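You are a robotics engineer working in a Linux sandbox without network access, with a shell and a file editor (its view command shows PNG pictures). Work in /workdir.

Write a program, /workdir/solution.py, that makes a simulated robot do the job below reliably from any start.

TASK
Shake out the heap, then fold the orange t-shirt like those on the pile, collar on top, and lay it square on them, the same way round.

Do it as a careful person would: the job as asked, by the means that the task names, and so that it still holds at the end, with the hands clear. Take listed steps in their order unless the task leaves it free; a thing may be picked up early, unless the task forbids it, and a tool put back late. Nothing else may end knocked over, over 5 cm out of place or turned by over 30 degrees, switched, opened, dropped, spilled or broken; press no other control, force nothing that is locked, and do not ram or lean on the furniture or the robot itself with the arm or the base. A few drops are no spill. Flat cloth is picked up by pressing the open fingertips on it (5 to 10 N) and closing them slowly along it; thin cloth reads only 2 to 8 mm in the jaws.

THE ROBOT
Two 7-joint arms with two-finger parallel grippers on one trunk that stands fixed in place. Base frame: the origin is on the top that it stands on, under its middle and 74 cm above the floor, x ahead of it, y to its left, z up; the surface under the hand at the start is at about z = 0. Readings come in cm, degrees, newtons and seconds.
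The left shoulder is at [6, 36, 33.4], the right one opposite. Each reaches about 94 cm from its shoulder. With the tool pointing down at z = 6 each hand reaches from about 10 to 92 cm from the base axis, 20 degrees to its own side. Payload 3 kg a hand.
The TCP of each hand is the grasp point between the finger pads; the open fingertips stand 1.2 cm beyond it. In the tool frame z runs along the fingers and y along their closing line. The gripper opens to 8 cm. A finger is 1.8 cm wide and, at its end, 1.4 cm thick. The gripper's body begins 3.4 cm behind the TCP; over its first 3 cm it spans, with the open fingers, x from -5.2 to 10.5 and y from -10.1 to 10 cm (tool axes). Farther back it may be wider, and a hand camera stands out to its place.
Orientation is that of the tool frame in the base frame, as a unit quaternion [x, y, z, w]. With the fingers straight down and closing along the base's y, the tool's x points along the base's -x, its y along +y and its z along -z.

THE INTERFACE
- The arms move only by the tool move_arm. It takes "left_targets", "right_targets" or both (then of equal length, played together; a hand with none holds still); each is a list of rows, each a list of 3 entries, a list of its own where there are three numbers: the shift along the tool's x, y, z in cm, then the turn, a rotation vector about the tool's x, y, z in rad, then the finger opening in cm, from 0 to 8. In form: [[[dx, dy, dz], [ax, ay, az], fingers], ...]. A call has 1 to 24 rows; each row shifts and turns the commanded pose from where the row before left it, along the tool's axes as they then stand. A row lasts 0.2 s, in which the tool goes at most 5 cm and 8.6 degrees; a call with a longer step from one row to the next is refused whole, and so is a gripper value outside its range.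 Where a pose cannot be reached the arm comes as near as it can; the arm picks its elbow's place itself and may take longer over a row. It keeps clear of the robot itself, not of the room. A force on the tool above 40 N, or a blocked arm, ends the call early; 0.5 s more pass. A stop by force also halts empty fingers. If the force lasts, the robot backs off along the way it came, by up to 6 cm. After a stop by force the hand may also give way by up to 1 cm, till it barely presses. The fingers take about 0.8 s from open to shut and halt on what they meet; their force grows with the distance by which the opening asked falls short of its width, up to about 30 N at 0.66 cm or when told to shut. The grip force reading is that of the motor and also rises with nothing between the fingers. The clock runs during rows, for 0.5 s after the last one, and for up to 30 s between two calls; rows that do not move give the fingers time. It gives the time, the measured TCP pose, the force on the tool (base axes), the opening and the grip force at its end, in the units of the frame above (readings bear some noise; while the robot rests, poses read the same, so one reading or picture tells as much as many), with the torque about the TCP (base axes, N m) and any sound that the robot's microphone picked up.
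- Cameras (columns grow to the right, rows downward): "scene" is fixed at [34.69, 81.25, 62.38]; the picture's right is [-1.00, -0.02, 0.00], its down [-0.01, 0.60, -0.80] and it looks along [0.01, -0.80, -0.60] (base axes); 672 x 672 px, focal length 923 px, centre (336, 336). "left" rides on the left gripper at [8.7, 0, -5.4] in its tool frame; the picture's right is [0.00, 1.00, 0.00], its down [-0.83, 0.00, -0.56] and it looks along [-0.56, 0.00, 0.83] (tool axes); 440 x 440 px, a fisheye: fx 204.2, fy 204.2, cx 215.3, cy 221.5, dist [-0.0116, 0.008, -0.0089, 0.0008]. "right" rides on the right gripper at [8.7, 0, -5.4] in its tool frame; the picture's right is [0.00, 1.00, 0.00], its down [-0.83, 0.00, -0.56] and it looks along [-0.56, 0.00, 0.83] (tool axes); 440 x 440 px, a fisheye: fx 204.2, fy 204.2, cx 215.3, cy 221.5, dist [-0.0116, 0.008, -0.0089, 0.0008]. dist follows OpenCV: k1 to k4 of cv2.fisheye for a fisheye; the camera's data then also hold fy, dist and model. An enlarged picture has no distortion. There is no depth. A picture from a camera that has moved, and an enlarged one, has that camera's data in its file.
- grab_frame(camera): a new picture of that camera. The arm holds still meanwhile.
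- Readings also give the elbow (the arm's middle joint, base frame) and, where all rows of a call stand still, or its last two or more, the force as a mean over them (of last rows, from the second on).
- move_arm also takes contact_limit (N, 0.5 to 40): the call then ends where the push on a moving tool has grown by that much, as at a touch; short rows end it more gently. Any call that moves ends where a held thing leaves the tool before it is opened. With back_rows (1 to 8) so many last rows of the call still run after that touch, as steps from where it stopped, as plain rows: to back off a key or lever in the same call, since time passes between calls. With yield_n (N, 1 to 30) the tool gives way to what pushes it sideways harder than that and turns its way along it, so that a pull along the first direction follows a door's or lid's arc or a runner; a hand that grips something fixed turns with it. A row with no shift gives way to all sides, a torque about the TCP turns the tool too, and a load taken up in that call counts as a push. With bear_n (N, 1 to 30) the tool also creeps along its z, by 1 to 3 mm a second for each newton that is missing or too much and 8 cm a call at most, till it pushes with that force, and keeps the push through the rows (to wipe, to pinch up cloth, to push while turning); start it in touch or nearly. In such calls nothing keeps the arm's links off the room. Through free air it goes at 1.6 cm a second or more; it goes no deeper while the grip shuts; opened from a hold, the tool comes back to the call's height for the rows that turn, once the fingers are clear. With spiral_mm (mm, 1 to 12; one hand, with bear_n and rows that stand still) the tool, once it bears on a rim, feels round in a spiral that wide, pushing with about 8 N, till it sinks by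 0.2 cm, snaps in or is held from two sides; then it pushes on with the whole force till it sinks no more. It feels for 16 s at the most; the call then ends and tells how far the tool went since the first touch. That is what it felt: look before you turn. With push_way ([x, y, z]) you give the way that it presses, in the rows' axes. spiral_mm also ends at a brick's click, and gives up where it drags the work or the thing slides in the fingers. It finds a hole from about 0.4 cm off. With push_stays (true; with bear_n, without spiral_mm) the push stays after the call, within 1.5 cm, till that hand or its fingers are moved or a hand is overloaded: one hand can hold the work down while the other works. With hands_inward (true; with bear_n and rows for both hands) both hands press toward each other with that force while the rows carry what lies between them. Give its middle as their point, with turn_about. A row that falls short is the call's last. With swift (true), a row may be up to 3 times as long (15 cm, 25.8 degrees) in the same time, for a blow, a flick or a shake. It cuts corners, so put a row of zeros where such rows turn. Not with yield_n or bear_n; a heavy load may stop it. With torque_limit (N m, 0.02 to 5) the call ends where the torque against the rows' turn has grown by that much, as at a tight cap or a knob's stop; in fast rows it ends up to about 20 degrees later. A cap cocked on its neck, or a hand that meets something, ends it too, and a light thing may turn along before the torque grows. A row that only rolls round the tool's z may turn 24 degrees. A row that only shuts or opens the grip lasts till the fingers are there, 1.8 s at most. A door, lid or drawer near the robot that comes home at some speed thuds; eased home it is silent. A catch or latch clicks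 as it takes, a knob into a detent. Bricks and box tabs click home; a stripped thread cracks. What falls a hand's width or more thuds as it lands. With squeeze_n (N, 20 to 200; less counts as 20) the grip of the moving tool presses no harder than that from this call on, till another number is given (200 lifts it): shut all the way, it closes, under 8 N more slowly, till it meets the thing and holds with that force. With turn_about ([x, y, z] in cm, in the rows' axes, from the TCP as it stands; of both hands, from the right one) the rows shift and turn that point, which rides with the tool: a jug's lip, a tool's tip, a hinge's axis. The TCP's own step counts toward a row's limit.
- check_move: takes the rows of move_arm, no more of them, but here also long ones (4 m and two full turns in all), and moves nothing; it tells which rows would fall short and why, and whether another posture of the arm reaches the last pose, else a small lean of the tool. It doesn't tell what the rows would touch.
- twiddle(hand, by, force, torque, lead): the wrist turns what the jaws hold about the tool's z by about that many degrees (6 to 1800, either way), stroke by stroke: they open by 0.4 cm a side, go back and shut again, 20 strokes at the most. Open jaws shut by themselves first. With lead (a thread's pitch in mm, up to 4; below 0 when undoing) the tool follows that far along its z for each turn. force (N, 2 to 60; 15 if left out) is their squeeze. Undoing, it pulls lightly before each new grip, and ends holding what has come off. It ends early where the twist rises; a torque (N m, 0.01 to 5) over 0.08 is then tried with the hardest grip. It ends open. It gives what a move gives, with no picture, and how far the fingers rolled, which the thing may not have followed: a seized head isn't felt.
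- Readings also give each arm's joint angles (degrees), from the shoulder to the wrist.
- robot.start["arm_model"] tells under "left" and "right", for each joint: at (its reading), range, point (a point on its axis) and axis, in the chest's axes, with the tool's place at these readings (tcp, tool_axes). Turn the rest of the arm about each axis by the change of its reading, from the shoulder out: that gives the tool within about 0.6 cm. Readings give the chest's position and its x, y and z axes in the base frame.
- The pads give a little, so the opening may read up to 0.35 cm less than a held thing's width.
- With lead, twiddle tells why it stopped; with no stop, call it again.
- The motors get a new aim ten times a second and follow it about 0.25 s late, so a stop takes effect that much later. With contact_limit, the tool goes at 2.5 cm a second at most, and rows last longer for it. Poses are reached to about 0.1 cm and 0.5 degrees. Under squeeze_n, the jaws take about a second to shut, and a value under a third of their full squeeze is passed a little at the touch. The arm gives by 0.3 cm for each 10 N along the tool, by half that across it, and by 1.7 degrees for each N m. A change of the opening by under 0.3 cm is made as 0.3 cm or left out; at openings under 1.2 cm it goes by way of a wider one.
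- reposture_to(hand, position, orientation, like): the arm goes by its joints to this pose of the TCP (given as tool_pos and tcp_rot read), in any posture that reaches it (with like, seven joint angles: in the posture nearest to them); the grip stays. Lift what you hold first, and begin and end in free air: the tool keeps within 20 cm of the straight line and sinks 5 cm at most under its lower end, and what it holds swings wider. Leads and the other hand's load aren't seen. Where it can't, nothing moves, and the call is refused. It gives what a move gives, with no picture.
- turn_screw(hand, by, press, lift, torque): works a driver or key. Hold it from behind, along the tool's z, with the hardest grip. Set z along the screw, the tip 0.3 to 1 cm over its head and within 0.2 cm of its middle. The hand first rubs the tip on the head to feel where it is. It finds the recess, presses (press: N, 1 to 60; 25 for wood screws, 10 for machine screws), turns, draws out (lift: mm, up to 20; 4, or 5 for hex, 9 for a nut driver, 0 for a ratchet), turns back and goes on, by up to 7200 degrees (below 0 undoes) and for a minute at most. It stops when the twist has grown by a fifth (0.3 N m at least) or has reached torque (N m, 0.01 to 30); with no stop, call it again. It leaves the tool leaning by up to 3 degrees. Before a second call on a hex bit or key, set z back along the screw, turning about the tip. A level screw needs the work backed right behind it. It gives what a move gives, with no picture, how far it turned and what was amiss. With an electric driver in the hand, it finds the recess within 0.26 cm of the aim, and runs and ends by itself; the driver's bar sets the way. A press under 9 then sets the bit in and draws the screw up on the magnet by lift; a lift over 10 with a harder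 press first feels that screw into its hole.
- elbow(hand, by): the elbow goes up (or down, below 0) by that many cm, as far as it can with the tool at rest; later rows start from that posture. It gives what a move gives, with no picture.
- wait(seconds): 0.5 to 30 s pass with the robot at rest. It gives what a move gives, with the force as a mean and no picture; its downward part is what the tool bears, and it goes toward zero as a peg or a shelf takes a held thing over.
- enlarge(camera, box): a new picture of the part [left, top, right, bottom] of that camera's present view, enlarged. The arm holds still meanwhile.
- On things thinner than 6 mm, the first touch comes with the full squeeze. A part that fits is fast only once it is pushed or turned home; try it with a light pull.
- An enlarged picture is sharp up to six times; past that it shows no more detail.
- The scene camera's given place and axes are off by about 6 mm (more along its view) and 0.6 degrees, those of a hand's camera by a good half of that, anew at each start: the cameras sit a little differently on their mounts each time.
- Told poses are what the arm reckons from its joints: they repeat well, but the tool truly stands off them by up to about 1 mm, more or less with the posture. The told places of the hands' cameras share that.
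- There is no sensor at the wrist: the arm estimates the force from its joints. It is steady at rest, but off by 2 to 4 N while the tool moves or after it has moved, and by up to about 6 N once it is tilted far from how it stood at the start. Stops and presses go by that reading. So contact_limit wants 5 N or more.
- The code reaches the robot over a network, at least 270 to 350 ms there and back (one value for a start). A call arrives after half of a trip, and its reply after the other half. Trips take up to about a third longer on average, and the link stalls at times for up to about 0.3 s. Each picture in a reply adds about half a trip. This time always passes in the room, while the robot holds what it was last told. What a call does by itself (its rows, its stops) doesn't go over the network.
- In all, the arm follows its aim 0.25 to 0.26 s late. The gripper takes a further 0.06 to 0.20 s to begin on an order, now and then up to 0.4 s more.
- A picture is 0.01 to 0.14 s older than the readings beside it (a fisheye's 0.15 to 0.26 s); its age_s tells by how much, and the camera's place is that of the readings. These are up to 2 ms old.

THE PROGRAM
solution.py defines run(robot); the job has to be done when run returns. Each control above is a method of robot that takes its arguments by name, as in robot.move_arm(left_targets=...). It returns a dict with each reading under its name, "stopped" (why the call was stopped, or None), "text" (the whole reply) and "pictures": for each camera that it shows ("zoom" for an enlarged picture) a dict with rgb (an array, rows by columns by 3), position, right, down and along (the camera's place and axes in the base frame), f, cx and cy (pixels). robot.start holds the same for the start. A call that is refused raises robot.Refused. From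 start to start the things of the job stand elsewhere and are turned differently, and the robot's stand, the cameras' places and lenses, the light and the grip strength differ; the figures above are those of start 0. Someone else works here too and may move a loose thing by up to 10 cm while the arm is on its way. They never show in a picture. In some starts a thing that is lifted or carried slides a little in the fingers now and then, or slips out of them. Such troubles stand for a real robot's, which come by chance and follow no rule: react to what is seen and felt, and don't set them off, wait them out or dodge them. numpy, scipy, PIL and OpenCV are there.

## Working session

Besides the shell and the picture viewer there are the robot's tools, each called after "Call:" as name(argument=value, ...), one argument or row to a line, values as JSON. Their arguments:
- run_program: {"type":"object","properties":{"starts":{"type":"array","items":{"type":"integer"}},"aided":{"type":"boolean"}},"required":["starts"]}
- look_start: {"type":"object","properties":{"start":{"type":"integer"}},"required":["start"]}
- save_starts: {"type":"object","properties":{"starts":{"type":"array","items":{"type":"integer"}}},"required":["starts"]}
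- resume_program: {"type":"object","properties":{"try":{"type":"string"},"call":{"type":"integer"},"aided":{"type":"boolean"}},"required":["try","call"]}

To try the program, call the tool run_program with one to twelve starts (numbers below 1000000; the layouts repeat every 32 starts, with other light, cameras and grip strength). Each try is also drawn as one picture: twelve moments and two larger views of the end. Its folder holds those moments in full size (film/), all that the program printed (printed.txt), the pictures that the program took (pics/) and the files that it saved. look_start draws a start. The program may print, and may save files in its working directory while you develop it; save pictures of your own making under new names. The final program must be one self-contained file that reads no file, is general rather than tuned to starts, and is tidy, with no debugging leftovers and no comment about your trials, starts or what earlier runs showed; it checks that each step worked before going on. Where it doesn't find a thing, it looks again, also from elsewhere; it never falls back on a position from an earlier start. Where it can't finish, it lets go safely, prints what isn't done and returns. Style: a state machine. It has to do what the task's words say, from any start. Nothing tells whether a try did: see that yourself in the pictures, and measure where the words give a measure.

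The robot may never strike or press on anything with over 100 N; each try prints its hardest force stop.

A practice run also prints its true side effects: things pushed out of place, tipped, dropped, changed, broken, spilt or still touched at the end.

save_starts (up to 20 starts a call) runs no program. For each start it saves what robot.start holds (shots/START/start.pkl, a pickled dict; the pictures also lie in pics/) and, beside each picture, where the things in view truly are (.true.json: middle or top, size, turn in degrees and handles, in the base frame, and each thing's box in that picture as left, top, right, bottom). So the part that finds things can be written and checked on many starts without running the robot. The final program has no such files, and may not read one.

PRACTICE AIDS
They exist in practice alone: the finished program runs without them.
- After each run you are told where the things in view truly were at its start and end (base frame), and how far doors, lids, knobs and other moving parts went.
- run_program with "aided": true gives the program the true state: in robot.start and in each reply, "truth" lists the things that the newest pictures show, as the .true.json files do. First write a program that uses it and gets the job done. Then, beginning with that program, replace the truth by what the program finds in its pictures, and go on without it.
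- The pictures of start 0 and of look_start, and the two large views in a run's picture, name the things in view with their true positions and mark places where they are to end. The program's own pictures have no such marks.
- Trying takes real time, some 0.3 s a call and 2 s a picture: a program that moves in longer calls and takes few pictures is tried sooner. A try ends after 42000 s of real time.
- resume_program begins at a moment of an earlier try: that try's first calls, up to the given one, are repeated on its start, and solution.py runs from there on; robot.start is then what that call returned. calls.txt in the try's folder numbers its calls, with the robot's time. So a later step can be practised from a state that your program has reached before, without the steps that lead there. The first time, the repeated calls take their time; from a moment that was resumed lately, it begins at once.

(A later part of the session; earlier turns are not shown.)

```bash
cd /workdir; cat src/a_base.py src/b_vision.py
```

```text
"""Shake out the orange t-shirt, fold it, and lay it on the pile of folded shirts.

Lengths are in cm, angles in degrees, places in the robot's base frame.
"""
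from dataclasses import dataclass, field, replace
from functools import reduce

import cv2
import numpy as np
from scipy import ndimage, optimize
from scipy.spatial.distance import cdist
from scipy.spatial.transform import Rotation

HANDS = ("left", "right")
SIDE = {"left": 1, "right": -1}
OTHER = {"left": "right", "right": "left"}

# The shirt lying flat: distances from its middle line, and down from the collar's points.
SHIRT_LENGTH = 43.0
SHIRT_HALF_WIDTH = 15.6
SLEEVE_SPAN = 47.0

PILE_HEIGHT = 4.2
POT_HEIGHT = 10.0
RAILING_HEIGHT = 33.0


class Trouble(Exception):
    """A step did not work out; the shirt has to be looked at again."""


def vec(*values):
    return np.array(values, float)


def unit(v):
    return np.asarray(v, float) / max(np.linalg.norm(v), 1e-9)


def heading(angle):
    return vec(np.cos(np.radians(angle)), np.sin(np.radians(angle)))


def bearing(v):
    return float(np.degrees(np.arctan2(v[1], v[0])))


def left_of(v):
    return vec(-v[1], v[0])


def wrapped(angle, period=360.0):
    return (angle + period / 2) % period - period / 2


def at(xy, z):
    return vec(xy[0], xy[1], z)


# ---------------------------------------------------------------- seeing

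def project(camera, points):
    """Pixel columns and rows of base-frame points; far outside where they can't be seen."""
    rays = np.asarray(points, float) - camera["position"]
    x, y, z = (rays @ np.asarray(camera[axis]) for axis in ("right", "down", "along"))
    if camera.get("model") == "fisheye":
        radius = np.hypot(x, y) + 1e-9
        angle = np.arctan2(radius, z)
        bent = angle * np.polyval([*camera["dist"][::-1], 1.0], angle ** 2) / radius
        u, v, unseen = camera["f"] * bent * x, camera["fy"] * bent * y, angle > 1.05
    else:
        depth = np.maximum(z, 1e-6)
        u, v, unseen = camera["f"] * x / depth, camera["f"] * y / depth, z <= 0
    return np.where(unseen, -1e3, u + camera["cx"]), np.where(unseen, -1e3, v + camera["cy"])


class PlanView:
    """A picture redrawn as seen from straight above, true for things at one height.

    Rows run along x, columns along y. Colours are judged against the bare table's.
    """
    SCALE = 6.0

    def __init__(self, picture, height, box, table_colour=None):
        x0, x1, y0, y1 = box
        self.origin = vec(x0, y0)
        self.xs = np.arange(x0, x1, 1 / self.SCALE)
        self.ys = np.arange(y0, y1, 1 / self.SCALE)
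        x, y = np.meshgrid(self.xs, self.ys, indexing="ij")
        u, v = project(picture, np.stack([x, y, np.full_like(x, height)], -1))
        rows, columns = picture["rgb"].shape[:2]
        self.seen = (u >= 0) & (v >= 0) & (u <= columns - 1) & (v <= rows - 1)
        self.rgb = cv2.remap(np.ascontiguousarray(picture["rgb"]), u.astype("f4"), v.astype("f4"),
                             cv2.INTER_LINEAR, borderMode=cv2.BORDER_REPLICATE)
        smooth = cv2.GaussianBlur(self.rgb.astype("f4"), (0, 0), 1.0) + 2
        self.table_colour = np.median(smooth[self.seen], 0) if table_colour is None else table_colour
        self.red, self.green, self.blue = np.moveaxis(np.log(smooth / self.table_colour), -1, 0)

    def orange(self):
        return self.seen & (self.red - self.green > 0.42)

    def yellow(self):
        return self.seen & (self.green - self.blue > 0.55) & (self.red - self.green < 0.42)

    def teal(self):
        return self.seen & (self.green - (self.red + self.blue) / 2 > 0.085) & (self.red < self.green - 0.06)

    def places(self, mask):
        return self.origin + np.argwhere(mask) / self.SCALE

    def pixels(self, places):
        return (np.asarray(places) - self.origin) * self.SCALE

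    def blobs(self, mask, least_area):
        """The connected patches of a mask, largest first, without holes or specks."""
        disc = cv2.getStructuringElement(cv2.MORPH_ELLIPSE, (3, 3))
        mask = cv2.morphologyEx(mask.astype("u1"), cv2.MORPH_OPEN, disc)
        mask = cv2.morphologyEx(mask, cv2.MORPH_CLOSE, disc, iterations=2)
        contours, _ = cv2.findContours(mask, cv2.RETR_EXTERNAL, cv2.CHAIN_APPROX_NONE)
        shapes = [Shape(self, contour) for contour in contours
                  if cv2.contourArea(contour) > least_area * self.SCALE ** 2]
        return sorted(shapes, key=lambda shape: -shape.area)


class Shape:
    """A patch in a plan view, with its outline running anticlockwise in even steps."""
    STEP = 0.25

    def __init__(self, view, contour):
        self.view = view
        self.mask = cv2.drawContours(np.zeros(view.seen.shape, "u1"), [contour], 0, 1, -1) > 0
        self.points = view.places(self.mask)
        self.area = len(self.points) / view.SCALE ** 2
        self.centre = self.points.mean(0)
        line = view.origin + contour[:, 0, ::-1] / view.SCALE
        if cv2.contourArea(line.astype("f4"), oriented=True) < 0:
            line = line[::-1]
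        line = ndimage.gaussian_filter1d(line, 1.5, axis=0, mode="wrap")
        line = np.vstack([line, line[:1]])
        run = np.r_[0, np.cumsum(np.linalg.norm(np.diff(line, axis=0), axis=1))]
        even = np.arange(0, run[-1], self.STEP)
        self.outline = np.stack([np.interp(even, run, line[:, k]) for k in (0, 1)], 1)
        inside, outside = ndimage.distance_transform_edt(self.mask), ndimage.distance_transform_edt(~self.mask)
        self.depths = (inside - outside - np.where(self.mask, 0.5, -0.5)) / view.SCALE

    def depth(self, places):
        """How far inside the outline the places lie (below 0: outside)."""
        pixels = self.view.pixels(places)
        return ndimage.map_coordinates(self.depths, np.atleast_2d(pixels).T, order=1, mode="nearest")

    def along(self, distance):
        """For each outline point, the point that far on along the outline."""
        return np.roll(self.outline, -round(distance / self.STEP), axis=0)

    def turning(self, reach):
        """How sharply the outline bends at each point, judged over that reach; convex is above 0."""
        before, after = self.outline - self.along(-reach), self.along(reach) - self.outline
        cross = before[:, 0] * after[:, 1] - before[:, 1] * after[:, 0]
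        return np.degrees(np.arctan2(cross, (before * after).sum(1)))

    def corners(self, reach=3.0, least_turn=45.0):
        """Indices of the outline's convex corners."""
        turning = self.turning(reach)
        peak = ndimage.maximum_filter1d(turning, 2 * round(reach / self.STEP) + 1, mode="wrap")
        return np.flatnonzero((turning >= peak) & (turning > least_turn))

    def inward(self, index, reach=3.0):
        """The direction that halves the corner at this outline point."""
        corner = self.outline[index]
        return unit(unit(self.along(reach)[index] - corner) + unit(self.along(-reach)[index] - corner))


@dataclass
class Box:
    """A folded shirt's footprint; forward points to its collar."""
    centre: np.ndarray
    forward: np.ndarray
    length: float
    width: float

    def place(self, ahead, aside):
        return self.centre + ahead * self.forward + aside * left_of(self.forward)

    def local(self, places):
        return (np.asarray(places)[..., :2] - self.centre) @ np.stack([self.forward, left_of(self.forward)], 1)

    def corners(self):
        return np.array([self.place(a * self.length / 2, b * self.width / 2) for a in (1, -1) for b in (1, -1)])


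def box_around(shape, forward):
    """The box round a folded shirt, squared up with its two long sides."""
    forward = unit(forward)
    for _ in range(3):
        axes = np.stack([forward, left_of(forward)], 1)
        ahead, aside = ((shape.outline - shape.centre) @ axes).T
        middle = np.abs(ahead - (ahead.max() + ahead.min()) / 2) < 0.33 * np.ptp(ahead)
        sides = [np.polyfit(ahead[middle & half], aside[middle & half], 1) for half in (aside > 0, aside < 0)]
        (slope_left, left), (slope_right, right) = sides
        forward = unit(forward + (slope_left + slope_right) / 2 * left_of(forward))
    core = np.abs(aside - (left + right) / 2) < 0.4 * (left - right)
    front, back = ahead.max(), np.median(ahead[core & (ahead < 0)])
    centre = shape.centre + axes @ [(front + back) / 2, (left + right) / 2]
    return Box(centre, axes[:, 0], front - back, left - right)


def find_pile(view):
    """The top shirt of the pile. Its collar is at the end where the shoulders cut the corners off."""
    shapes = view.blobs(view.teal(), 250)
    if not shapes:
        return None
    shape = shapes[0]
    _, (a, b), angle = cv2.minAreaRect(shape.outline.astype("f4"))
    axis = heading(angle if a > b else angle + 90)
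    ahead = shape.points @ axis
    if np.sum(ahead > ahead.max() - 1.5) > np.sum(ahead < ahead.min() + 1.5):
        axis = -axis
    box = box_around(shape, axis)
    return box if shape.area > 0.85 * box.length * box.width else None


def table_end(view, axis, way):
    """Where the blue top gives way to wall or floor, going along a base axis (way: 1 or -1)."""
    things = ndimage.binary_dilation(view.orange() | view.teal() | (view.green < -0.9), iterations=4)
    pallor = np.ma.array(2 * (view.red - view.blue) + view.green, mask=things | ~view.seen)
    profile = np.ma.median(pallor, axis=1 - axis).filled(np.nan)[::way]
    places = (view.xs, view.ys)[axis][::way]
    step = np.nan_to_num(profile[10:] - profile[:-10])
    if step.max() < 0.35:
        return None
    first = np.argmax(step > 0.35)
    near = profile[first:first + 22]
    return float(places[first + np.argmax(near > (near[0] + np.nanmedian(near[-6:])) / 2)])


@dataclass
class Hem:
    """A straight, square end as wide as the shirt. up points from it into the shirt."""
    middle: np.ndarray
    up: np.ndarray
    width: float
    error: float


def find_hems(shape):
    """The outline's ends that look like the hem, best first."""
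    outline, hems = shape.outline, []
    corners = shape.corners(3.0, 40)
    for i in corners:
        for j in corners:
            edge = np.roll(outline, -i, axis=0)[:(j - i) % len(outline) + 1]
            if not 24 < np.linalg.norm(edge[-1] - edge[0]) < 35 or len(edge) * Shape.STEP > 40:
                continue
            core = edge[10:-10]
            way = np.linalg.svd(core - core.mean(0), full_matrices=False)[2][0]
            way = way * np.sign(way @ (edge[-1] - edge[0]))
            axes = np.stack([way, left_of(way)], 1)
            steps = np.arange(10, 30)
            first, second = ((outline[k % len(outline)] - core.mean(0)) @ axes for k in (i - steps, j + steps))
            if min(first[-1, 1], second[-1, 1]) < 5.0:
                continue
            low, high = np.median(first[:, 0]), np.median(second[:, 0])
            ends = [core.mean(0) + side * way for side in (low, high)]
            error = (np.abs((core - core.mean(0)) @ axes[:, 1]).max() + np.ptp(first[:, 0]) / 2
                     + np.ptp(second[:, 0]) / 2 + abs(high - low - 2 * SHIRT_HALF_WIDTH) / 2
                     + np.maximum(-shape.depth(ends) - 0.8, 0).sum())
            hems.append(Hem((ends[0] + ends[1]) / 2, axes[:, 1], high - low, error))
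    return sorted(hems, key=lambda hem: hem.error)


@dataclass
class Spread:
    """The shirt lying straight: the middle between its collar's points, and the way to its hem."""
    top: np.ndarray
    down: np.ndarray
    length: float = SHIRT_LENGTH
    misfit: float = 0.0

    def place(self, down, aside):
        return self.top + np.multiply.outer(down, self.down) + np.multiply.outer(aside, left_of(self.down))

    def local(self, places):
        return ((np.asarray(places) - self.top) @ np.stack([self.down, left_of(self.down)], 1)).T


def fit_spread(shape, guess, half_widths):
    """Fits the neckline, the shoulders and the two sides (left, right: their distances from the middle)."""
    left, right = half_widths
    aside = np.arange(-min(right - 1.5, 11), min(left - 1.5, 11) + 0.1, 0.5)
    neckline = np.interp(np.abs(aside), [0, 3, 5, 6, 13.5], [0.8, 0.55, 0.0, 0.7, 4.3])
    down, across = guess.local(shape.outline)
    core = np.abs(across) < 6
    top = guess.place(down[core].min(), 0)
    length = np.median(down[core & (down > down.mean())]) - down[core].min()
    body = np.linspace(21, max(length - 3, 24), 14)
    marks_down = np.r_[neckline, body, body]
    marks_aside = np.r_[aside, 0 * body + left, 0 * body - right]

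    def spread(values):
        return Spread(values[:2], heading(values[2]))

    fit = optimize.least_squares(lambda values: shape.depth(spread(values).place(marks_down, marks_aside)),
                                 [*top, bearing(guess.down)], loss="soft_l1", f_scale=0.5, diff_step=1e-3,
                                 x_scale=[1, 1, 2])
    found = spread(fit.x)
    down, across = found.local(shape.outline)
    found.length = float(np.median(down[(np.abs(across) < 7) & (down > down.mean())]))
    found.misfit = float(np.percentile(np.abs(fit.fun), 92))
    return found


def shows_print(shape):
    return np.sum(shape.view.yellow() & ndimage.binary_erosion(shape.mask, iterations=4)) > 1.5 * PlanView.SCALE ** 2


def far_ends(shape):
    """The two points of the outline that lie farthest apart, the left one first."""
    hull = cv2.convexHull(shape.outline.astype("f4"))[:, 0].astype(float)
    apart = np.linalg.norm(hull[:, None] - hull[None], axis=2)
    ends = hull[list(np.unravel_index(apart.argmax(), apart.shape))]
    return ends[np.argsort(-ends[:, 1])]


def flaps(shape):
    """Sharp corners that stand out of the outline, as cuffs do, best first.

    Each comes with the way along its straighter edge and the way from that edge into the cloth.
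    """
    sharpness = np.minimum(shape.turning(2.0), shape.turning(4.0))
    found = []
    for index in shape.corners(2.0, 35):
        corner = shape.outline[index]
        edges = []
        for way in (1, -1):
            run = shape.outline[(index + way * np.arange(2, 28)) % len(shape.outline)]
            along = unit(run[-1] - run[0])
            edges.append((np.abs((run - run[0]) @ left_of(along)).max(), along, way * left_of(along)))
        _, along, inward = min(edges, key=lambda edge: edge[0])
        found.append((sharpness[index] + 3 * np.linalg.norm(corner - shape.centre), corner, along, inward))
    return [flap[1:] for flap in sorted(found, key=lambda flap: -flap[0])]
```

```bash
cd /workdir; cat src/c_motion.py
```

```text
# ---------------------------------------------------------------- moving

WRIST_BEHIND_TCP = 20.7
WRIST_OFFSET = 8.8
# The gripper, its camera and the wrist as balls in the tool frame: x, y, z, radius.
HAND_BALLS = np.array(
    [(0, y, -6.9, 3.3) for y in (-7, -3.5, 0, 3.5, 7)]
    + [(0, y, z, 1.2) for y in (-9.1, 9.1) for z in (-4.7, -9.2)]
    + [(8.5, 0, -5.6, 2.2), (5, 0, -8, 1.8), (-3.1, 0, -5.6, 2.2), (5, 0, -13.5, 4),
       (0, 0, -14, 5.2), (0, 0, -WRIST_BEHIND_TCP, 5.5), (0, 0, -25, 5)], float)
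BALL_RADII = np.r_[HAND_BALLS[:, 3], 6.0]
# The ways the wrist may lean away from upright, in degrees toward x and toward y.
LEANS = np.array([(a, b) for a in range(-55, 56, 5) for b in range(-55, 56, 5) if np.hypot(a, b) <= 56], float)
LEAN_CHANGE_COSTS = (cdist(LEANS, LEANS) / 9) ** 2
IMPOSSIBLE = 1000.0


def tilt(lean):
    return Rotation.from_rotvec(np.asarray(lean) @ [[0, 1, 0], [-1, 0, 0]], degrees=True).as_matrix()


def upright(yaw):
    """Tool axes for fingers pointing down; at yaw 0 they close along y, the camera toward the robot."""
    c, s = heading(yaw)
    return np.array([[-c, -s, 0], [-s, c, 0], [0, 0, -1]])


def attitude(yaw, lean):
    return tilt(lean) @ upright(yaw)


TILTS = tilt(LEANS)


@dataclass
class Aim:
    """Where a hand is to be. It leans as asked if there is room; level keeps both fingertips at one height."""
    place: np.ndarray
    yaw: float
    gap: float
    lean: tuple = (0.0, 0.0)
    level: bool = False

    def to(self, place, **changes):
        return replace(self, place=np.asarray(place, float), **{"level": False, **changes})

    def part_way(self, goal, share):
        return replace(goal, place=self.place + share * (goal.place - self.place),
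                       yaw=self.yaw + share * (goal.yaw - self.yaw),
                       gap=self.gap + share * (goal.gap - self.gap),
                       level=goal.level and (self.level or share == 1))


@dataclass
class Room:
    """What the hands have to keep clear of. Until they are seen, the bounds lie close."""
    shoulders: dict
    wall: float = 48.0
    left: float = 52.0
    right: float = -58.0
    pile: Box = None
    pots: list = field(default_factory=list)

    def clearance(self, points):
        x, y, z = np.moveaxis(points, -1, 0)
        gaps = [z, self.wall - x, y - self.right, np.maximum(self.left - y, z - RAILING_HEIGHT),
                np.hypot(x, y) - 5.5]
        gaps += [np.hypot(x - s[0], y - s[1]) - 8.0 for s in self.shoulders.values()]
        gaps += [np.maximum(np.hypot(x - p[0], y - p[1]) - 6.5, z - POT_HEIGHT) for p in self.pots]
        if self.pile:
            beyond = np.abs(self.pile.local(points)) - vec(self.pile.length, self.pile.width) / 2
            gaps.append(np.maximum(np.maximum(beyond[..., 0], beyond[..., 1]) - 1.0, z - PILE_HEIGHT))
        return reduce(np.minimum, gaps)

    def hand_balls(self, hand, place, axes):
        """The centres of a hand's balls, with the forearm's end last, for one or many attitudes."""
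        balls = place + HAND_BALLS[:, :3] @ np.swapaxes(axes, -1, -2)
        along = axes[..., 2]
        wrist = place - WRIST_BEHIND_TCP * along
        inward = self.shoulders[hand] - wrist
        inward = inward - along * np.sum(inward * along, -1, keepdims=True)
        forearm = wrist + WRIST_OFFSET * inward / (np.linalg.norm(inward, axis=-1, keepdims=True) + 1e-9)
        return np.concatenate([balls, forearm[..., None, :]], -2)

    def strain(self, hand, aim, other_balls=None):
        """For each lean, how bad it is at this aim: too close to things, or near the arm's limits."""
        axes = TILTS @ upright(aim.yaw)
        balls = self.hand_balls(hand, aim.place, axes)
        room = (self.clearance(balls) - BALL_RADII).min(1)
        if other_balls is not None:
            apart = (cdist(other_balls, balls.reshape(-1, 3)) - BALL_RADII[:, None]).min(0)
            room = np.minimum(room, (apart.reshape(len(LEANS), -1) - BALL_RADII).min(1) - 1.5)
        stretch = np.linalg.norm(balls[:, -1] - self.shoulders[hand], axis=1)
        out = (aim.place - WRIST_BEHIND_TCP * axes[..., 2] - self.shoulders[hand])[:, :2]
        twist = SIDE[hand] * (aim.yaw - np.degrees(np.arctan2(out[:, 1], out[:, 0])))
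        slope = np.degrees(np.arcsin(np.abs(axes[:, 2, 1])))

        def over(value, limit, scale):
            return (np.maximum(value - limit, 0) / scale) ** 2

        cost = ((np.linalg.norm(LEANS - aim.lean, axis=1) / 20) ** 2 + over(-room, -1.6, 0.4)
                + over(-stretch, -28, 2.0) + over(stretch, 66.5, 0.8)
                + over(-np.linalg.norm(out, axis=1), -24, 2.5)
                + over(np.abs(twist + 45), 140, 6.0) + aim.level * over(slope, 0, 3.0))
        return cost + IMPOSSIBLE * ((room < 0.3) | (stretch < 22.5) | (stretch > 70.3) | (np.abs(twist + 45) > 162))

    def effort(self, steps):
        """How hard the hardest of these steps would be, the hands leaning as suits them best."""
        worst = 0.0
        for step in steps:
            balls, costs = {}, {}
            for hand in list(step) * len(step):
                cost = self.strain(hand, step[hand], balls.get(OTHER[hand]))
                costs[hand] = cost.min()
                balls[hand] = self.hand_balls(hand, step[hand].place, attitude(step[hand].yaw, LEANS[cost.argmin()]))
            worst = max(worst, sum(costs.values()))
        return worst


def smoothest_leans(costs, first_lean):
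    """The run of leans with the least cost and change, and the worst cost on the way."""
    total = costs[0] + (np.linalg.norm(LEANS - first_lean, axis=1) / 9) ** 2
    came_from = []
    for cost in costs[1:]:
        options = LEAN_CHANGE_COSTS + total
        came_from.append(options.argmin(1))
        total = options[np.arange(len(LEANS)), came_from[-1]] + cost
    chosen = [total.argmin()]
    for back in reversed(came_from):
        chosen.insert(0, back[chosen[0]])
    return LEANS[chosen], max(cost[k] for cost, k in zip(costs, chosen))


class Arms:
    """Moves both hands along steps given in the base frame, and takes their pictures."""

    def __init__(self, robot):
        self.robot = robot
        self.readings = start = robot.start
        chest, chest_axes = np.array(start["chest position"]), np.array(start["chest axes"])
        self.room = Room({h: chest + np.array(start["arm_model"][h]["point"][1]) @ chest_axes for h in HANDS})
        self.aims = {h: Aim(self.place(h), 0.0, 8.0) for h in HANDS}
        self.adopt_readings()
        self.mounts = {h: self.in_tool_frame(h, start["pictures"][h]) for h in HANDS}

    def place(self, hand):
        return np.array(self.readings[f"{hand}_tool_pos"])

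    def axes(self, hand):
        return Rotation.from_quat(self.readings[f"{hand}_tcp_rot"]).as_matrix()

    def gap(self, hand):
        return self.readings[f"{hand}_finger_gap"]

    def lean(self, hand):
        up = -self.axes(hand)[:, 2]
        return unit(up[:2]) * np.degrees(np.arccos(np.clip(up[2], -1, 1)))

    def adopt_readings(self):
        """Takes the measured poses as the present aims."""
        for hand, aim in self.aims.items():
            turn = attitude(aim.yaw, self.lean(hand)).T @ self.axes(hand)
            self.aims[hand] = aim.to(self.place(hand), yaw=aim.yaw - bearing(turn[:, 0]))

    def in_tool_frame(self, hand, picture):
        mount = {key: value for key, value in picture.items() if key != "rgb"}
        mount["position"] = self.axes(hand).T @ (picture["position"] - self.place(hand))
        mount.update({key: self.axes(hand).T @ picture[key] for key in ("right", "down", "along")})
        return mount

    def camera(self, hand):
        camera = dict(self.mounts[hand])
        camera.update({key: self.axes(hand) @ camera[key] for key in ("position", "right", "down", "along")})
        camera["position"] = camera["position"] + self.place(hand)
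        return camera

    def picture(self, hand, places=None):
        """The hand camera's whole picture, or an enlargement that holds these places."""
        if places is not None:
            u, v = project(self.camera(hand), places)
            half = max(np.ptp(u), np.ptp(v)) / 2 + 4
            column, row = (u.min() + u.max()) / 2, (v.min() + v.max()) / 2
            box = np.round([column - half, row - half, column + half, row + half]).astype(int)
            if box.min() >= 0 and box.max() <= 440 and half < 150:
                return self.robot.enlarge(camera=hand, box=box.tolist())["pictures"]["zoom"]
        return self.robot.grab_frame(camera=hand)["pictures"][hand]

    def track(self, steps, speed):
        """Cuts the steps into rows. A step may give a number of rows under "rows"."""
        last, rows = dict(self.aims), []
        for step in steps:
            goal = {hand: step.get(hand, last[hand]) for hand in HANDS}
            need = max(max(np.linalg.norm(goal[h].place - last[h].place) / speed,
                           abs(goal[h].yaw - last[h].yaw) / 12) for h in HANDS)
            count = max(step.get("rows", 1), int(np.ceil(need - 1e-6)))
            rows += [{h: last[h].part_way(goal[h], (k + 1) / count) for h in HANDS} for k in range(count)]
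            last = goal
        return rows

    def plan(self, rows, hands):
        """Tool axes for each row of the moving hands, so that they keep clear of the room and each other."""
        axes = {h: [self.axes(h)] * len(rows) for h in HANDS if h not in hands}
        worst = {}
        for hand in hands + hands[:len(hands) - 1]:
            other = OTHER[hand]
            costs = [self.room.strain(hand, row[hand], self.room.hand_balls(other, row[other].place, axes[other][k])
                                      if other in axes else None) for k, row in enumerate(rows)]
            # A hand that starts in a tight spot must still be able to leave it.
            for k, cost in enumerate(costs):
                if cost.min() < IMPOSSIBLE or np.linalg.norm(rows[k][hand].place - self.place(hand)) > 6:
                    break
                cost -= IMPOSSIBLE
            leans, worst[hand] = smoothest_leans(costs, self.lean(hand))
            axes[hand] = [attitude(row[hand].yaw, lean) for row, lean in zip(rows, leans)]
        if max(worst.values()) >= IMPOSSIBLE:
            raise Trouble(f"the {max(worst, key=worst.get)} hand has no room for its next move")
        return axes

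    def move(self, steps, speed=4.6, keep_lean=False, **options):
        """Goes through the steps, each a dict of hand to Aim; speed is in cm a row."""
        hands = [hand for hand in HANDS if any(hand in step for step in steps)]
        rows = self.track(steps, speed)
        axes = {h: [self.axes(h)] * len(rows) for h in hands} if keep_lean else self.plan(rows, hands)
        poses = {h: [(self.place(h), self.axes(h), None)] for h in hands}
        for k, row in enumerate(rows):
            turns = {h: Rotation.from_matrix(poses[h][-1][1].T @ axes[h][k]).as_rotvec() for h in hands}
            parts = max(1, int(np.ceil(max(np.linalg.norm(turn) for turn in turns.values()) / np.radians(8.4))))
            for hand in hands:
                place, start_axes, _ = poses[hand][-1]
                poses[hand] += [(place + share * (row[hand].place - place),
                                 start_axes @ Rotation.from_rotvec(share * turns[hand]).as_matrix(), row[hand].gap)
                                for share in np.arange(1, parts + 1) / parts]
        self.aims.update({hand: rows[-1][hand] for hand in hands})
        self.send(poses, options)
        short = max(np.linalg.norm(self.place(h) - self.aims[h].place) for h in hands)
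        if "bear_n" in options or short > 1.5:
            self.adopt_readings()
        if short > 2.5 and "bear_n" not in options:
            raise Trouble("a hand did not get to its place")

    def send(self, poses, options):
        count = len(next(iter(poses.values()))) - 1
        for part in np.array_split(np.arange(count), -(-count // 24)):
            targets = {f"{hand}_targets": [
                [(run[k][1].T @ (run[k + 1][0] - run[k][0])).tolist(),
                 Rotation.from_matrix(run[k][1].T @ run[k + 1][1]).as_rotvec().tolist(), float(run[k + 1][2])]
                for k in part] for hand, run in poses.items()}
            try:
                self.readings = self.robot.move_arm(**targets, **options)
                reason = self.readings["stopped"]
            except self.robot.Refused as refusal:
                reason = str(refusal)
            if reason:
                self.adopt_readings()
                raise Trouble(reason)

    def raise_elbows(self):
        """Brings an elbow that has wandered down and outward back up."""
        for hand in HANDS:
            shoulder = self.room.shoulders[hand]
            axis = unit(self.room.hand_balls(hand, self.place(hand), self.axes(hand))[-1] - shoulder)
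            elbow = np.array(self.readings[f"{hand}_elbow"]) - shoulder
            spoke = elbow - axis * (elbow @ axis)
            sunk = np.linalg.norm(spoke) * np.sqrt(1 - axis[2] ** 2) - spoke[2]
            if sunk > 3.0:
                self.readings = self.robot.elbow(hand=hand, by=float(sunk))

    def pinch(self, grips, drift=None, force=7.0):
        """Comes down open on the cloth, presses, and closes along it. Gives the thickness in each pair of jaws.

        drift shifts a hand while it closes, so that one of its fingers stands still.
        """
        self.move([{h: grip.to(grip.place + [0, 0, 4.5]) for h, grip in grips.items()},
                   {h: replace(grip, level=True) for h, grip in grips.items()}])
        shut = {h: self.aims[h].to(self.aims[h].place + at((drift or {}).get(h, (0, 0)), 0), gap=0.0) for h in grips}
        self.move([{**{h: self.aims[h] for h in grips}, "rows": 2}, {**shut, "rows": 5}],
                  keep_lean=True, bear_n=force)
        return {hand: self.gap(hand) for hand in grips}
```

```bash
cd /workdir; cat src/d_task.py
```

```text
# ---------------------------------------------------------------- the job

PRESS_HEIGHT = 2.3
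HEM_HANG = 41.5


def closing_along(way):
    """The yaw at which the fingers close along this direction."""
    return bearing(way) - 90


def yaw_choices(yaw):
    return [wrapped(yaw, 180) + half_turn for half_turn in (-180, 0, 180)]


def turned(way, angle):
    return np.linalg.norm(way) * heading(bearing(way) + angle)


class Job:
    """The state machine: each state is a method that returns the next state's name."""

    def __init__(self, robot):
        self.arms = Arms(robot)
        self.room = self.arms.room
        self.table_colours = {hand: PlanView(robot.start["pictures"][hand], 0, (22, 48, -10, 50)).table_colour
                              for hand in HANDS}
        self.start_picture = robot.start["pictures"]["right"]
        self.shirt = None
        self.shirt_near = vec(38, 28)
        self.spread = None
        self.last_state = None
        self.visits = {}

    # ------------------------------------------------------------ looking

    def view(self, hand, picture, height, box=None):
        box = box or (2, self.room.wall - 0.5, self.room.right + 0.5, self.room.left - 0.5)
        return PlanView(picture, height, box, self.table_colours[hand])

    def lookout(self, over):
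        return Aim(vec(np.clip(over[0] + 4, 34, self.room.wall - 13), over[1], 38), 0.0, 8.0, (10.0, 0.0))

    def go_look(self, hand, over):
        """Takes one camera over a place, and the other hand out of its way."""
        other = OTHER[hand]
        y = np.clip(over[1], self.room.right + 16, self.room.left - 14)
        aside = SIDE[other] * max(SIDE[other] * y + 27, 20)
        goal = {hand: self.lookout((over[0], y)), other: self.lookout((32, aside))}
        if all(np.linalg.norm(goal[h].place - self.arms.place(h)) < 2 and abs(self.arms.aims[h].yaw) < 5
               for h in HANDS):
            return
        self.travel(goal)

    def travel(self, goal):
        """Moves empty hands through the air; when their ways cross, one after the other."""
        here = self.arms.aims
        clear = {h: here[h].to(at(here[h].place, max(here[h].place[2], 13))) for h in goal}
        over = {h: aim.to(at(aim.place, max(aim.place[2], 13))) for h, aim in goal.items()}
        routes = [[clear, over]]
        routes += [[clear, {first: over[first]}, over] for first in HANDS]
        routes += [[clear, {first: over[first].to(over[first].place + [0, 14 * SIDE[first], 8])},
                    {OTHER[first]: over[OTHER[first]]}, over] for first in HANDS]
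        least = self.room.effort([clear, over])
        efforts = []
        for route in routes:
            efforts.append(self.room.effort(self.arms.track(route, 8.0)[1:]))
            if efforts[-1] < least + 6:
                break
        self.arms.move(routes[int(np.argmin(efforts))])
        self.arms.raise_elbows()

    def orange_things(self, hand, picture, height):
        view = self.view(hand, picture, height)
        shapes = view.blobs(view.orange() | view.yellow(), 60)
        return [shape for shape in shapes if all(np.linalg.norm(shape.centre - pot) > 9 for pot in self.room.pots)]

    def find_shirt(self, height=0.6):
        """The shirt's outline, seen from straight above."""
        places = [self.shirt_near, vec(36, 30), vec(36, 0), vec(36, -32), vec(56, 10)]
        centred = False
        while places:
            over = places.pop(0)
            hand = "left" if over[1] > -16 else "right"
            self.go_look(hand, over)
            shapes = self.orange_things(hand, self.arms.picture(hand), height)
            if not shapes:
                continue
            self.shirt_near = shapes[0].centre
            if not centred and np.linalg.norm(self.lookout(self.shirt_near).place - self.arms.place(hand)) > 7:
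                places.insert(0, self.shirt_near)
                centred = True
                continue
            rim = shapes[0].outline[::8]
            rim = rim + 2.5 * (rim - self.shirt_near) / np.linalg.norm(rim - self.shirt_near, axis=1)[:, None]
            picture = self.arms.picture(hand, np.c_[rim, np.full(len(rim), height)])
            self.shirt = (self.orange_things(hand, picture, height) or shapes)[0]
            return self.shirt
        raise Trouble("the orange shirt is nowhere to be seen")

    def find_pile(self):
        """Measures the pile and notes the pots beside it."""
        known = [self.room.pile.centre] if self.room.pile else []
        for over in known + [vec(34, -32), vec(50, -40), vec(30, -15), vec(36, 20)]:
            hand = "right" if over[1] < 10 else "left"
            self.go_look(hand, over)
            picture = self.arms.picture(hand)
            pile = find_pile(self.view(hand, picture, PILE_HEIGHT - 0.2))
            if pile:
                self.room.pile = pile
                tops = self.view(hand, picture, POT_HEIGHT - 2)
                self.room.pots = [shape.centre for shape in tops.blobs(tops.orange(), 50)
                                  if shape.area < 220 and shape.centre[1] < pile.centre[1]]
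                return pile
        raise Trouble("the pile is nowhere to be seen")

    def pile_edge(self, near=0.0, far=200.0):
        """How far to the left the pile reaches between these distances from the robot."""
        pile = self.room.pile
        side = np.array([pile.place(a * pile.length, b * pile.width)
                         for a in np.linspace(-0.52, 0.52, 15) for b in np.linspace(-0.5, 0.56, 9)])
        return max(side[(side[:, 0] > near) & (side[:, 0] < far), 1], default=-60.0)

    # ------------------------------------------------------------ handling

    def easiest(self, plans):
        """The plan (a list of steps) that strains the arms least."""
        efforts = [self.room.effort(plan) for plan in plans]
        if not plans or min(efforts) >= IMPOSSIBLE:
            raise Trouble("the hands have no room to take the shirt there")
        return plans[int(np.argmin(efforts))]

    def both_ways(self, plan_for, yaws):
        """The plan for every way round that the hands can be turned."""
        return [plan_for({"left": left, "right": right})
                for left in yaw_choices(yaws["left"]) for right in yaw_choices(yaws["right"])]

    def take(self, grips, **options):
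        """Pinches the cloth, and makes sure that every hand has some."""
        aside = {OTHER[h]: self.lookout((32, SIDE[OTHER[h]] * max(SIDE[OTHER[h]] * grips[h].place[1] + 34, 22)))
                 for h in grips if OTHER[h] not in grips}
        self.travel({**grips, **aside})
        gaps = self.arms.pinch(grips, **options)
        if min(gaps.values()) < 0.08:
            raise Trouble("a pinch came up empty")
        return gaps

    def carry(self, steps, **options):
        """Moves with the cloth held, and makes sure that it is still held."""
        self.arms.move(steps, **options)
        if any(self.arms.gap(hand) < 0.05 for hand in steps[-1] if hand in HANDS):
            raise Trouble("the cloth slipped out of the fingers")

    def let_go(self, hands, opening=3.5):
        opened = {h: self.arms.aims[h].to(self.arms.aims[h].place, gap=opening, lean=tuple(self.arms.lean(h)))
                  for h in hands}
        self.arms.move([{**opened, "rows": 3}, {**opened, "rows": 2},
                        {h: aim.to(aim.place + [0, 0, 9]) for h, aim in opened.items()}], speed=3.0)

    def shake(self, hands):
        held = {hand: self.arms.aims[hand] for hand in hands}
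        jerks = [{h: aim.to(aim.place - [0, 0, dip]) for h, aim in held.items()} for dip in (9, 9, 0, 0) * 2]
        self.carry(jerks, speed=12.0, keep_lean=True, swift=True)

    # ------------------------------------------------------------ states

    def survey(self):
        """Finds the walls, the table's edge and the pile."""
        x, y, _ = self.start_picture["position"]
        self.room.wall = table_end(self.view("right", self.start_picture, 0, (x - 5, 110, y - 15, y + 15)),
                                   0, 1) or self.room.wall
        self.go_look("right", (32, -30))
        left, right = (self.arms.picture(hand) for hand in HANDS)
        self.room.wall = table_end(self.view("right", right, 0, (25, 110, -22, 8)), 0, 1) or self.room.wall
        self.room.left = table_end(self.view("left", left, 0, (16, 45, 20, 100)), 1, 1) or self.room.left
        self.room.right = -100.0
        beyond_pile = self.find_pile().corners()[:, 1].min() - 3
        self.room.right = table_end(self.view("right", right, 0, (14, 45, -100, beyond_pile)), 1, -1) or -60.0
        shapes = self.orange_things("left", left, 3.0)
        if shapes:
            self.shirt_near = shapes[0].centre
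        return "inspect"

    def inspect(self):
        """Looks how the shirt lies and chooses what brings it nearer to lying flat, back up."""
        shirt = self.find_shirt()
        hems = [hem for hem in find_hems(shirt) if hem.error < 5.0] if self.visits.get("hang") else []
        if hems:
            self.hem = hem = hems[0]
            face_up = shows_print(shirt)
            self.spread = fit_spread(shirt, Spread(hem.middle, -hem.up), (SHIRT_HALF_WIDTH,) * 2)
            if not face_up and self.spread.misfit < 1.1 and abs(bearing(self.spread.down)) < 12:
                return "fold_left"
            if not face_up or hem.up[0] > -0.2:
                return "turn_over"
        if self.last_state == "hang" and np.linalg.norm(np.subtract(*far_ends(shirt))) > 34:
            return "shake_open"
        return "hang"

    def hang(self):
        """Lifts the shirt by one corner, shakes it, and draws it out along the table."""
        x, end = min(38.0, self.room.wall - 13), max(-18.0, self.pile_edge(28, 48) + 6)
        plans = []
        for corner, along, inward in flaps(self.shirt):
            grip = corner + 2.3 * along + 1.3 * inward
            turn = wrapped(90 - bearing(self.shirt.centre - corner))
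            plans = [[{hand: Aim(at(grip, PRESS_HEIGHT), yaw, 3.0, tuple(-15 * inward), level=True)},
                      {hand: Aim(at(grip, 22), yaw, 0.0)},
                      {hand: Aim(vec(x, end + 36, 57), yaw + share * turn, 0.0)},
                      {hand: Aim(vec(x, end, 3), yaw + share * turn, 0.0)}]
                     for hand in HANDS for share in (1, 0) for yaw in yaw_choices(closing_along(along))]
            if min(map(self.room.effort, plans)) < 25:
                break
        grips, lifted, hanging, drawn_out = min(plans, key=lambda plan: self.room.effort(plan) + 4 * (
            next(iter(plan[0].values())).yaw == next(iter(plan[-1].values())).yaw))
        self.take(grips)
        self.carry([lifted, hanging])
        self.shake(grips)
        self.carry([{h: aim.to(aim.place + [0, 2, -12]) for h, aim in hanging.items()},
                    {h: aim.to(aim.place + [0, 2, 6]) for h, aim in drawn_out.items()}, drawn_out])
        self.let_go(grips)
        self.shirt_near = vec(x, end + 22)
        return "inspect"

    def pair(self, x, y, z, span, yaws, gap=0.0):
        """A step with the hands side by side, span apart."""
        return {h: Aim(vec(x, y + SIDE[h] * span / 2, z), yaws[h], gap) for h in HANDS}

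    def shake_open(self):
        """Holds the drawn-out shirt up by its two ends, shakes it open and lays it down hem first."""
        ends = dict(zip(HANDS, far_ends(self.shirt)))
        way = unit(ends["left"] - ends["right"])
        grips = {h: ends[h] - 2.3 * unit(ends[h] - self.shirt.centre) for h in HANDS}
        span = np.linalg.norm(grips["left"] - grips["right"]) + 0.5
        turn = wrapped(90 - bearing(way))
        y = max(0.0, self.pile_edge() + 19)
        near = np.clip(self.room.wall - 40, 25, 30)
        far = min(near + 30, self.room.wall - 10)

        def plan_for(yaws):
            after = {h: yaws[h] + turn for h in HANDS}
            return [{h: Aim(at(grips[h], PRESS_HEIGHT), yaws[h], 4.0, level=True) for h in HANDS},
                    self.pair(near + 6, y, 50, span, after), self.pair(near + 1, y, 35, span, after),
                    self.pair(far, y, max(near + 34 - far, 7), span, after), self.pair(far, y, 7, span, after)]

        plan = self.easiest(self.both_ways(plan_for, {h: bearing(way) for h in HANDS}))
        self.take(plan[0])
        self.carry([{h: aim.to(at(aim.place, 20), gap=0.0) for h, aim in plan[0].items()}, plan[1]])
        self.shake(HANDS)
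        self.carry(plan[2:])
        self.let_go(HANDS)
        self.shirt_near = vec((near + far) / 2, y)
        return "inspect"

    def turn_over(self):
        """Holds the shirt up by its hem, shakes it, and lays it back up, the collar toward the robot."""
        hem = self.hem
        way = left_of(hem.up) * np.sign(left_of(hem.up)[1])
        span = hem.width - 4.0
        grips = {h: hem.middle + SIDE[h] * span / 2 * way + 1.0 * hem.up for h in HANDS}
        turn = wrapped(90 - bearing(way))
        last = self.room.wall - 10.5
        top = np.clip(last - 41, 11, 20)
        y = max(0.0, self.pile_edge() + 19, self.pile_edge(top + 8, top + 22) + 26)
        spare = max(top + 40 - last, 0)

        def plan_for(yaws):
            after = {h: yaws[h] + turn for h in HANDS}
            lay = [(top, 45), (top + 4, 37), (top + 20, 21)]
            lay += [(top + 40, 2.6)] if spare < 2 else [(last + 1, spare + 1), (last - spare / 2, 0.8 * spare + 2),
                                                       (last - spare, 3.0)]
            return [{h: Aim(at(grips[h], PRESS_HEIGHT), yaws[h], 3.5, level=True) for h in HANDS},
                    self.pair(32, y, 54, span, after)] + [self.pair(x, y, z, span, after) for x, z in lay]

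        plan = self.easiest(self.both_ways(plan_for, {h: closing_along(hem.up) for h in HANDS}))
        self.take(plan[0])
        self.carry([{h: aim.to(at(aim.place[:2] + 6 * hem.up, 22), gap=0.0) for h, aim in plan[0].items()}, plan[1]])
        self.shake(HANDS)
        self.carry([plan[2], {**plan[2], "rows": 3}], speed=3.5)
        self.carry(plan[3:], speed=3.8)
        self.let_go(HANDS)
        self.shirt_near = vec((top + last) / 2 if spare else top + 20, y)
        return "inspect"

    def arc(self, starts, ends, count, rise=0.75):
        """Steps that swing held cloth over a fold line, from the start aims to the end aims."""
        steps = []
        for angle in np.pi * np.arange(1, count + 1) / count:
            step = {}
            for hand, end in ends.items():
                chord = end.place - starts[hand].place
                place = starts[hand].place + chord * (1 - np.cos(angle)) / 2
                step[hand] = end.to(place + [0, 0, rise * np.linalg.norm(chord) / 2 * np.sin(angle)])
            steps.append(step)
        return steps

    def fold_side(self, hand):
        """Folds the side on this hand's side onto the back, the other hand taking the sleeve."""
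        side, spread = SIDE[hand], self.spread
        down, aside = spread.local(self.shirt.outline)
        aside = side * aside
        cuff = np.argmax(aside - 0.12 * (down - 14) ** 2)
        corner_down = min(spread.length - 2.2, (self.room.wall - 7 - spread.top[0]))
        corner_aside = aside[np.abs(down - corner_down) < 0.5].max()
        marks = {hand: (corner_down, corner_aside), OTHER[hand]: (down[cuff], aside[cuff])}
        fold = self.room.pile.width / 2 + 0.4
        outward = side * left_of(spread.down)

        def plan_for(yaws):
            return [{h: Aim(at(spread.place(d, side * (a - 1.0)), PRESS_HEIGHT), yaws[h], 3.5, level=True)
                     for h, (d, a) in marks.items()},
                    {h: Aim(at(spread.place(d, side * (2 * fold - (a - 2.6))), 2.5), yaws[h], 0.0)
                     for h, (d, a) in marks.items()}]

        grips, ends = self.easiest(self.both_ways(plan_for, {h: closing_along(outward) for h in HANDS}))
        self.take(grips, drift={h: -1.6 * outward for h in HANDS})
        self.carry(self.arc(self.arms.aims, ends, 8))
        self.let_go(HANDS, 3.0)
        return fold

    def fold_left(self):
        fold = self.fold_side("left")
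        self.shirt_near = self.spread.place(self.spread.length / 2, -4)
        self.spread = fit_spread(self.find_shirt(), self.spread, (fold, SHIRT_HALF_WIDTH))
        return "fold_right"

    def fold_right(self):
        fold = self.fold_side("right")
        self.shirt_near = self.spread.place(self.spread.length / 2, 0)
        self.spread = fit_spread(self.find_shirt(0.9), self.spread, (fold, fold))
        return "fold_hem"

    def fold_hem(self):
        """Folds the lower half up over the back."""
        spread = self.spread
        grip_down = min(spread.length - 2.4, self.room.wall - 12 - spread.top[0])
        crease = self.room.pile.length - 1.5
        end_down = max(2 * crease - (grip_down - 1.6) + 1.0, 16.0 - spread.top[0])

        def plan_for(yaws):
            return [{h: Aim(at(spread.place(grip_down, 7.0 * SIDE[h]), 3.2), yaws[h], 3.5, level=True) for h in HANDS},
                    {h: Aim(at(spread.place(end_down, 7.0 * SIDE[h]), 3.8), yaws[h], 0.0) for h in HANDS}]

        grips, ends = self.easiest(self.both_ways(plan_for, {h: closing_along(spread.down) for h in HANDS}))
        self.take(grips, drift={h: -1.6 * spread.down for h in HANDS})
        self.carry(self.arc(self.arms.aims, ends, 14), speed=4.0)
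        self.let_go(HANDS, 3.5)
        self.shirt_near = spread.place(crease / 2, 0)
        self.packet = box_around(self.find_shirt(1.3), -spread.down)
        return "stack"

    def stack(self):
        """Lifts the packet by its fold, which turns it over, and lays it on the pile, collar first."""
        packet, pile = self.packet, self.find_pile()
        span = 13.6
        turn = wrapped(bearing(pile.forward) - bearing(-packet.forward))
        hang = pile.length + 0.5

        def over_pile(ahead, z, yaws):
            return {h: Aim(at(pile.place(pile.length / 2 + ahead, SIDE[h] * span / 2), PILE_HEIGHT + z),
                           yaws[h] + turn, 0.0) for h in HANDS}

        def plan_for(yaws):
            grips = {h: Aim(at(packet.place(2.8 - packet.length / 2, -SIDE[h] * span / 2), 4.2), yaws[h], 3.0,
                            level=True) for h in HANDS}
            lay = [(1.0, hang + 4), (0.5, hang), (-3.0, hang - 5), (-11.0, hang - 12), (1.2 - hang, 3.4)]
            return [grips] + [over_pile(ahead, z, yaws) for ahead, z in lay]

        plan = self.easiest(self.both_ways(plan_for, {h: closing_along(packet.forward) for h in HANDS}))
        self.take(plan[0], force=6.0)
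        lifted = [{h: aim.to(at(aim.place[:2] + back * packet.forward, z), gap=0.0) for h, aim in plan[0].items()}
                  for back, z in ((2, 10), (8, 20), (8, PILE_HEIGHT + hang + 4))]
        self.carry(lifted, speed=3.0)
        self.carry([plan[1], {**plan[1], "rows": 3}], speed=3.5)
        self.carry(plan[2:], speed=2.2)
        self.let_go(HANDS, 3.0)
        self.shirt_near = pile.centre
        return "check"

    def check(self):
        self.laid = box_around(self.find_shirt(PILE_HEIGHT + 1.5), self.room.pile.forward)
        return "done"

    def recover(self):
        """Puts down whatever is held and takes the hands up."""
        holding = [hand for hand in HANDS if 0.05 < self.arms.gap(hand) < 2.5]
        high = {h: self.arms.aims[h].to(at(self.arms.place(h), 9), gap=0.0) for h in holding
                if self.arms.place(h)[2] > 10}
        if high:
            self.arms.move([high])
        self.let_go(HANDS)
        return "inspect"

    def run(self, state="survey"):
        while state != "done":
            self.visits[state] = self.visits.get(state, 0) + 1
            if self.visits[state] > 12:
                print("Not done: the shirt is not folded on the pile.")
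                return
            try:
                following = getattr(self, state)()
            except Trouble as trouble:
                print(f"{state}: {trouble}")
                following = "recover"
            self.last_state, state = state, following
        print("The shirt lies folded on the pile.")


def run(robot):
    Job(robot).run()
```

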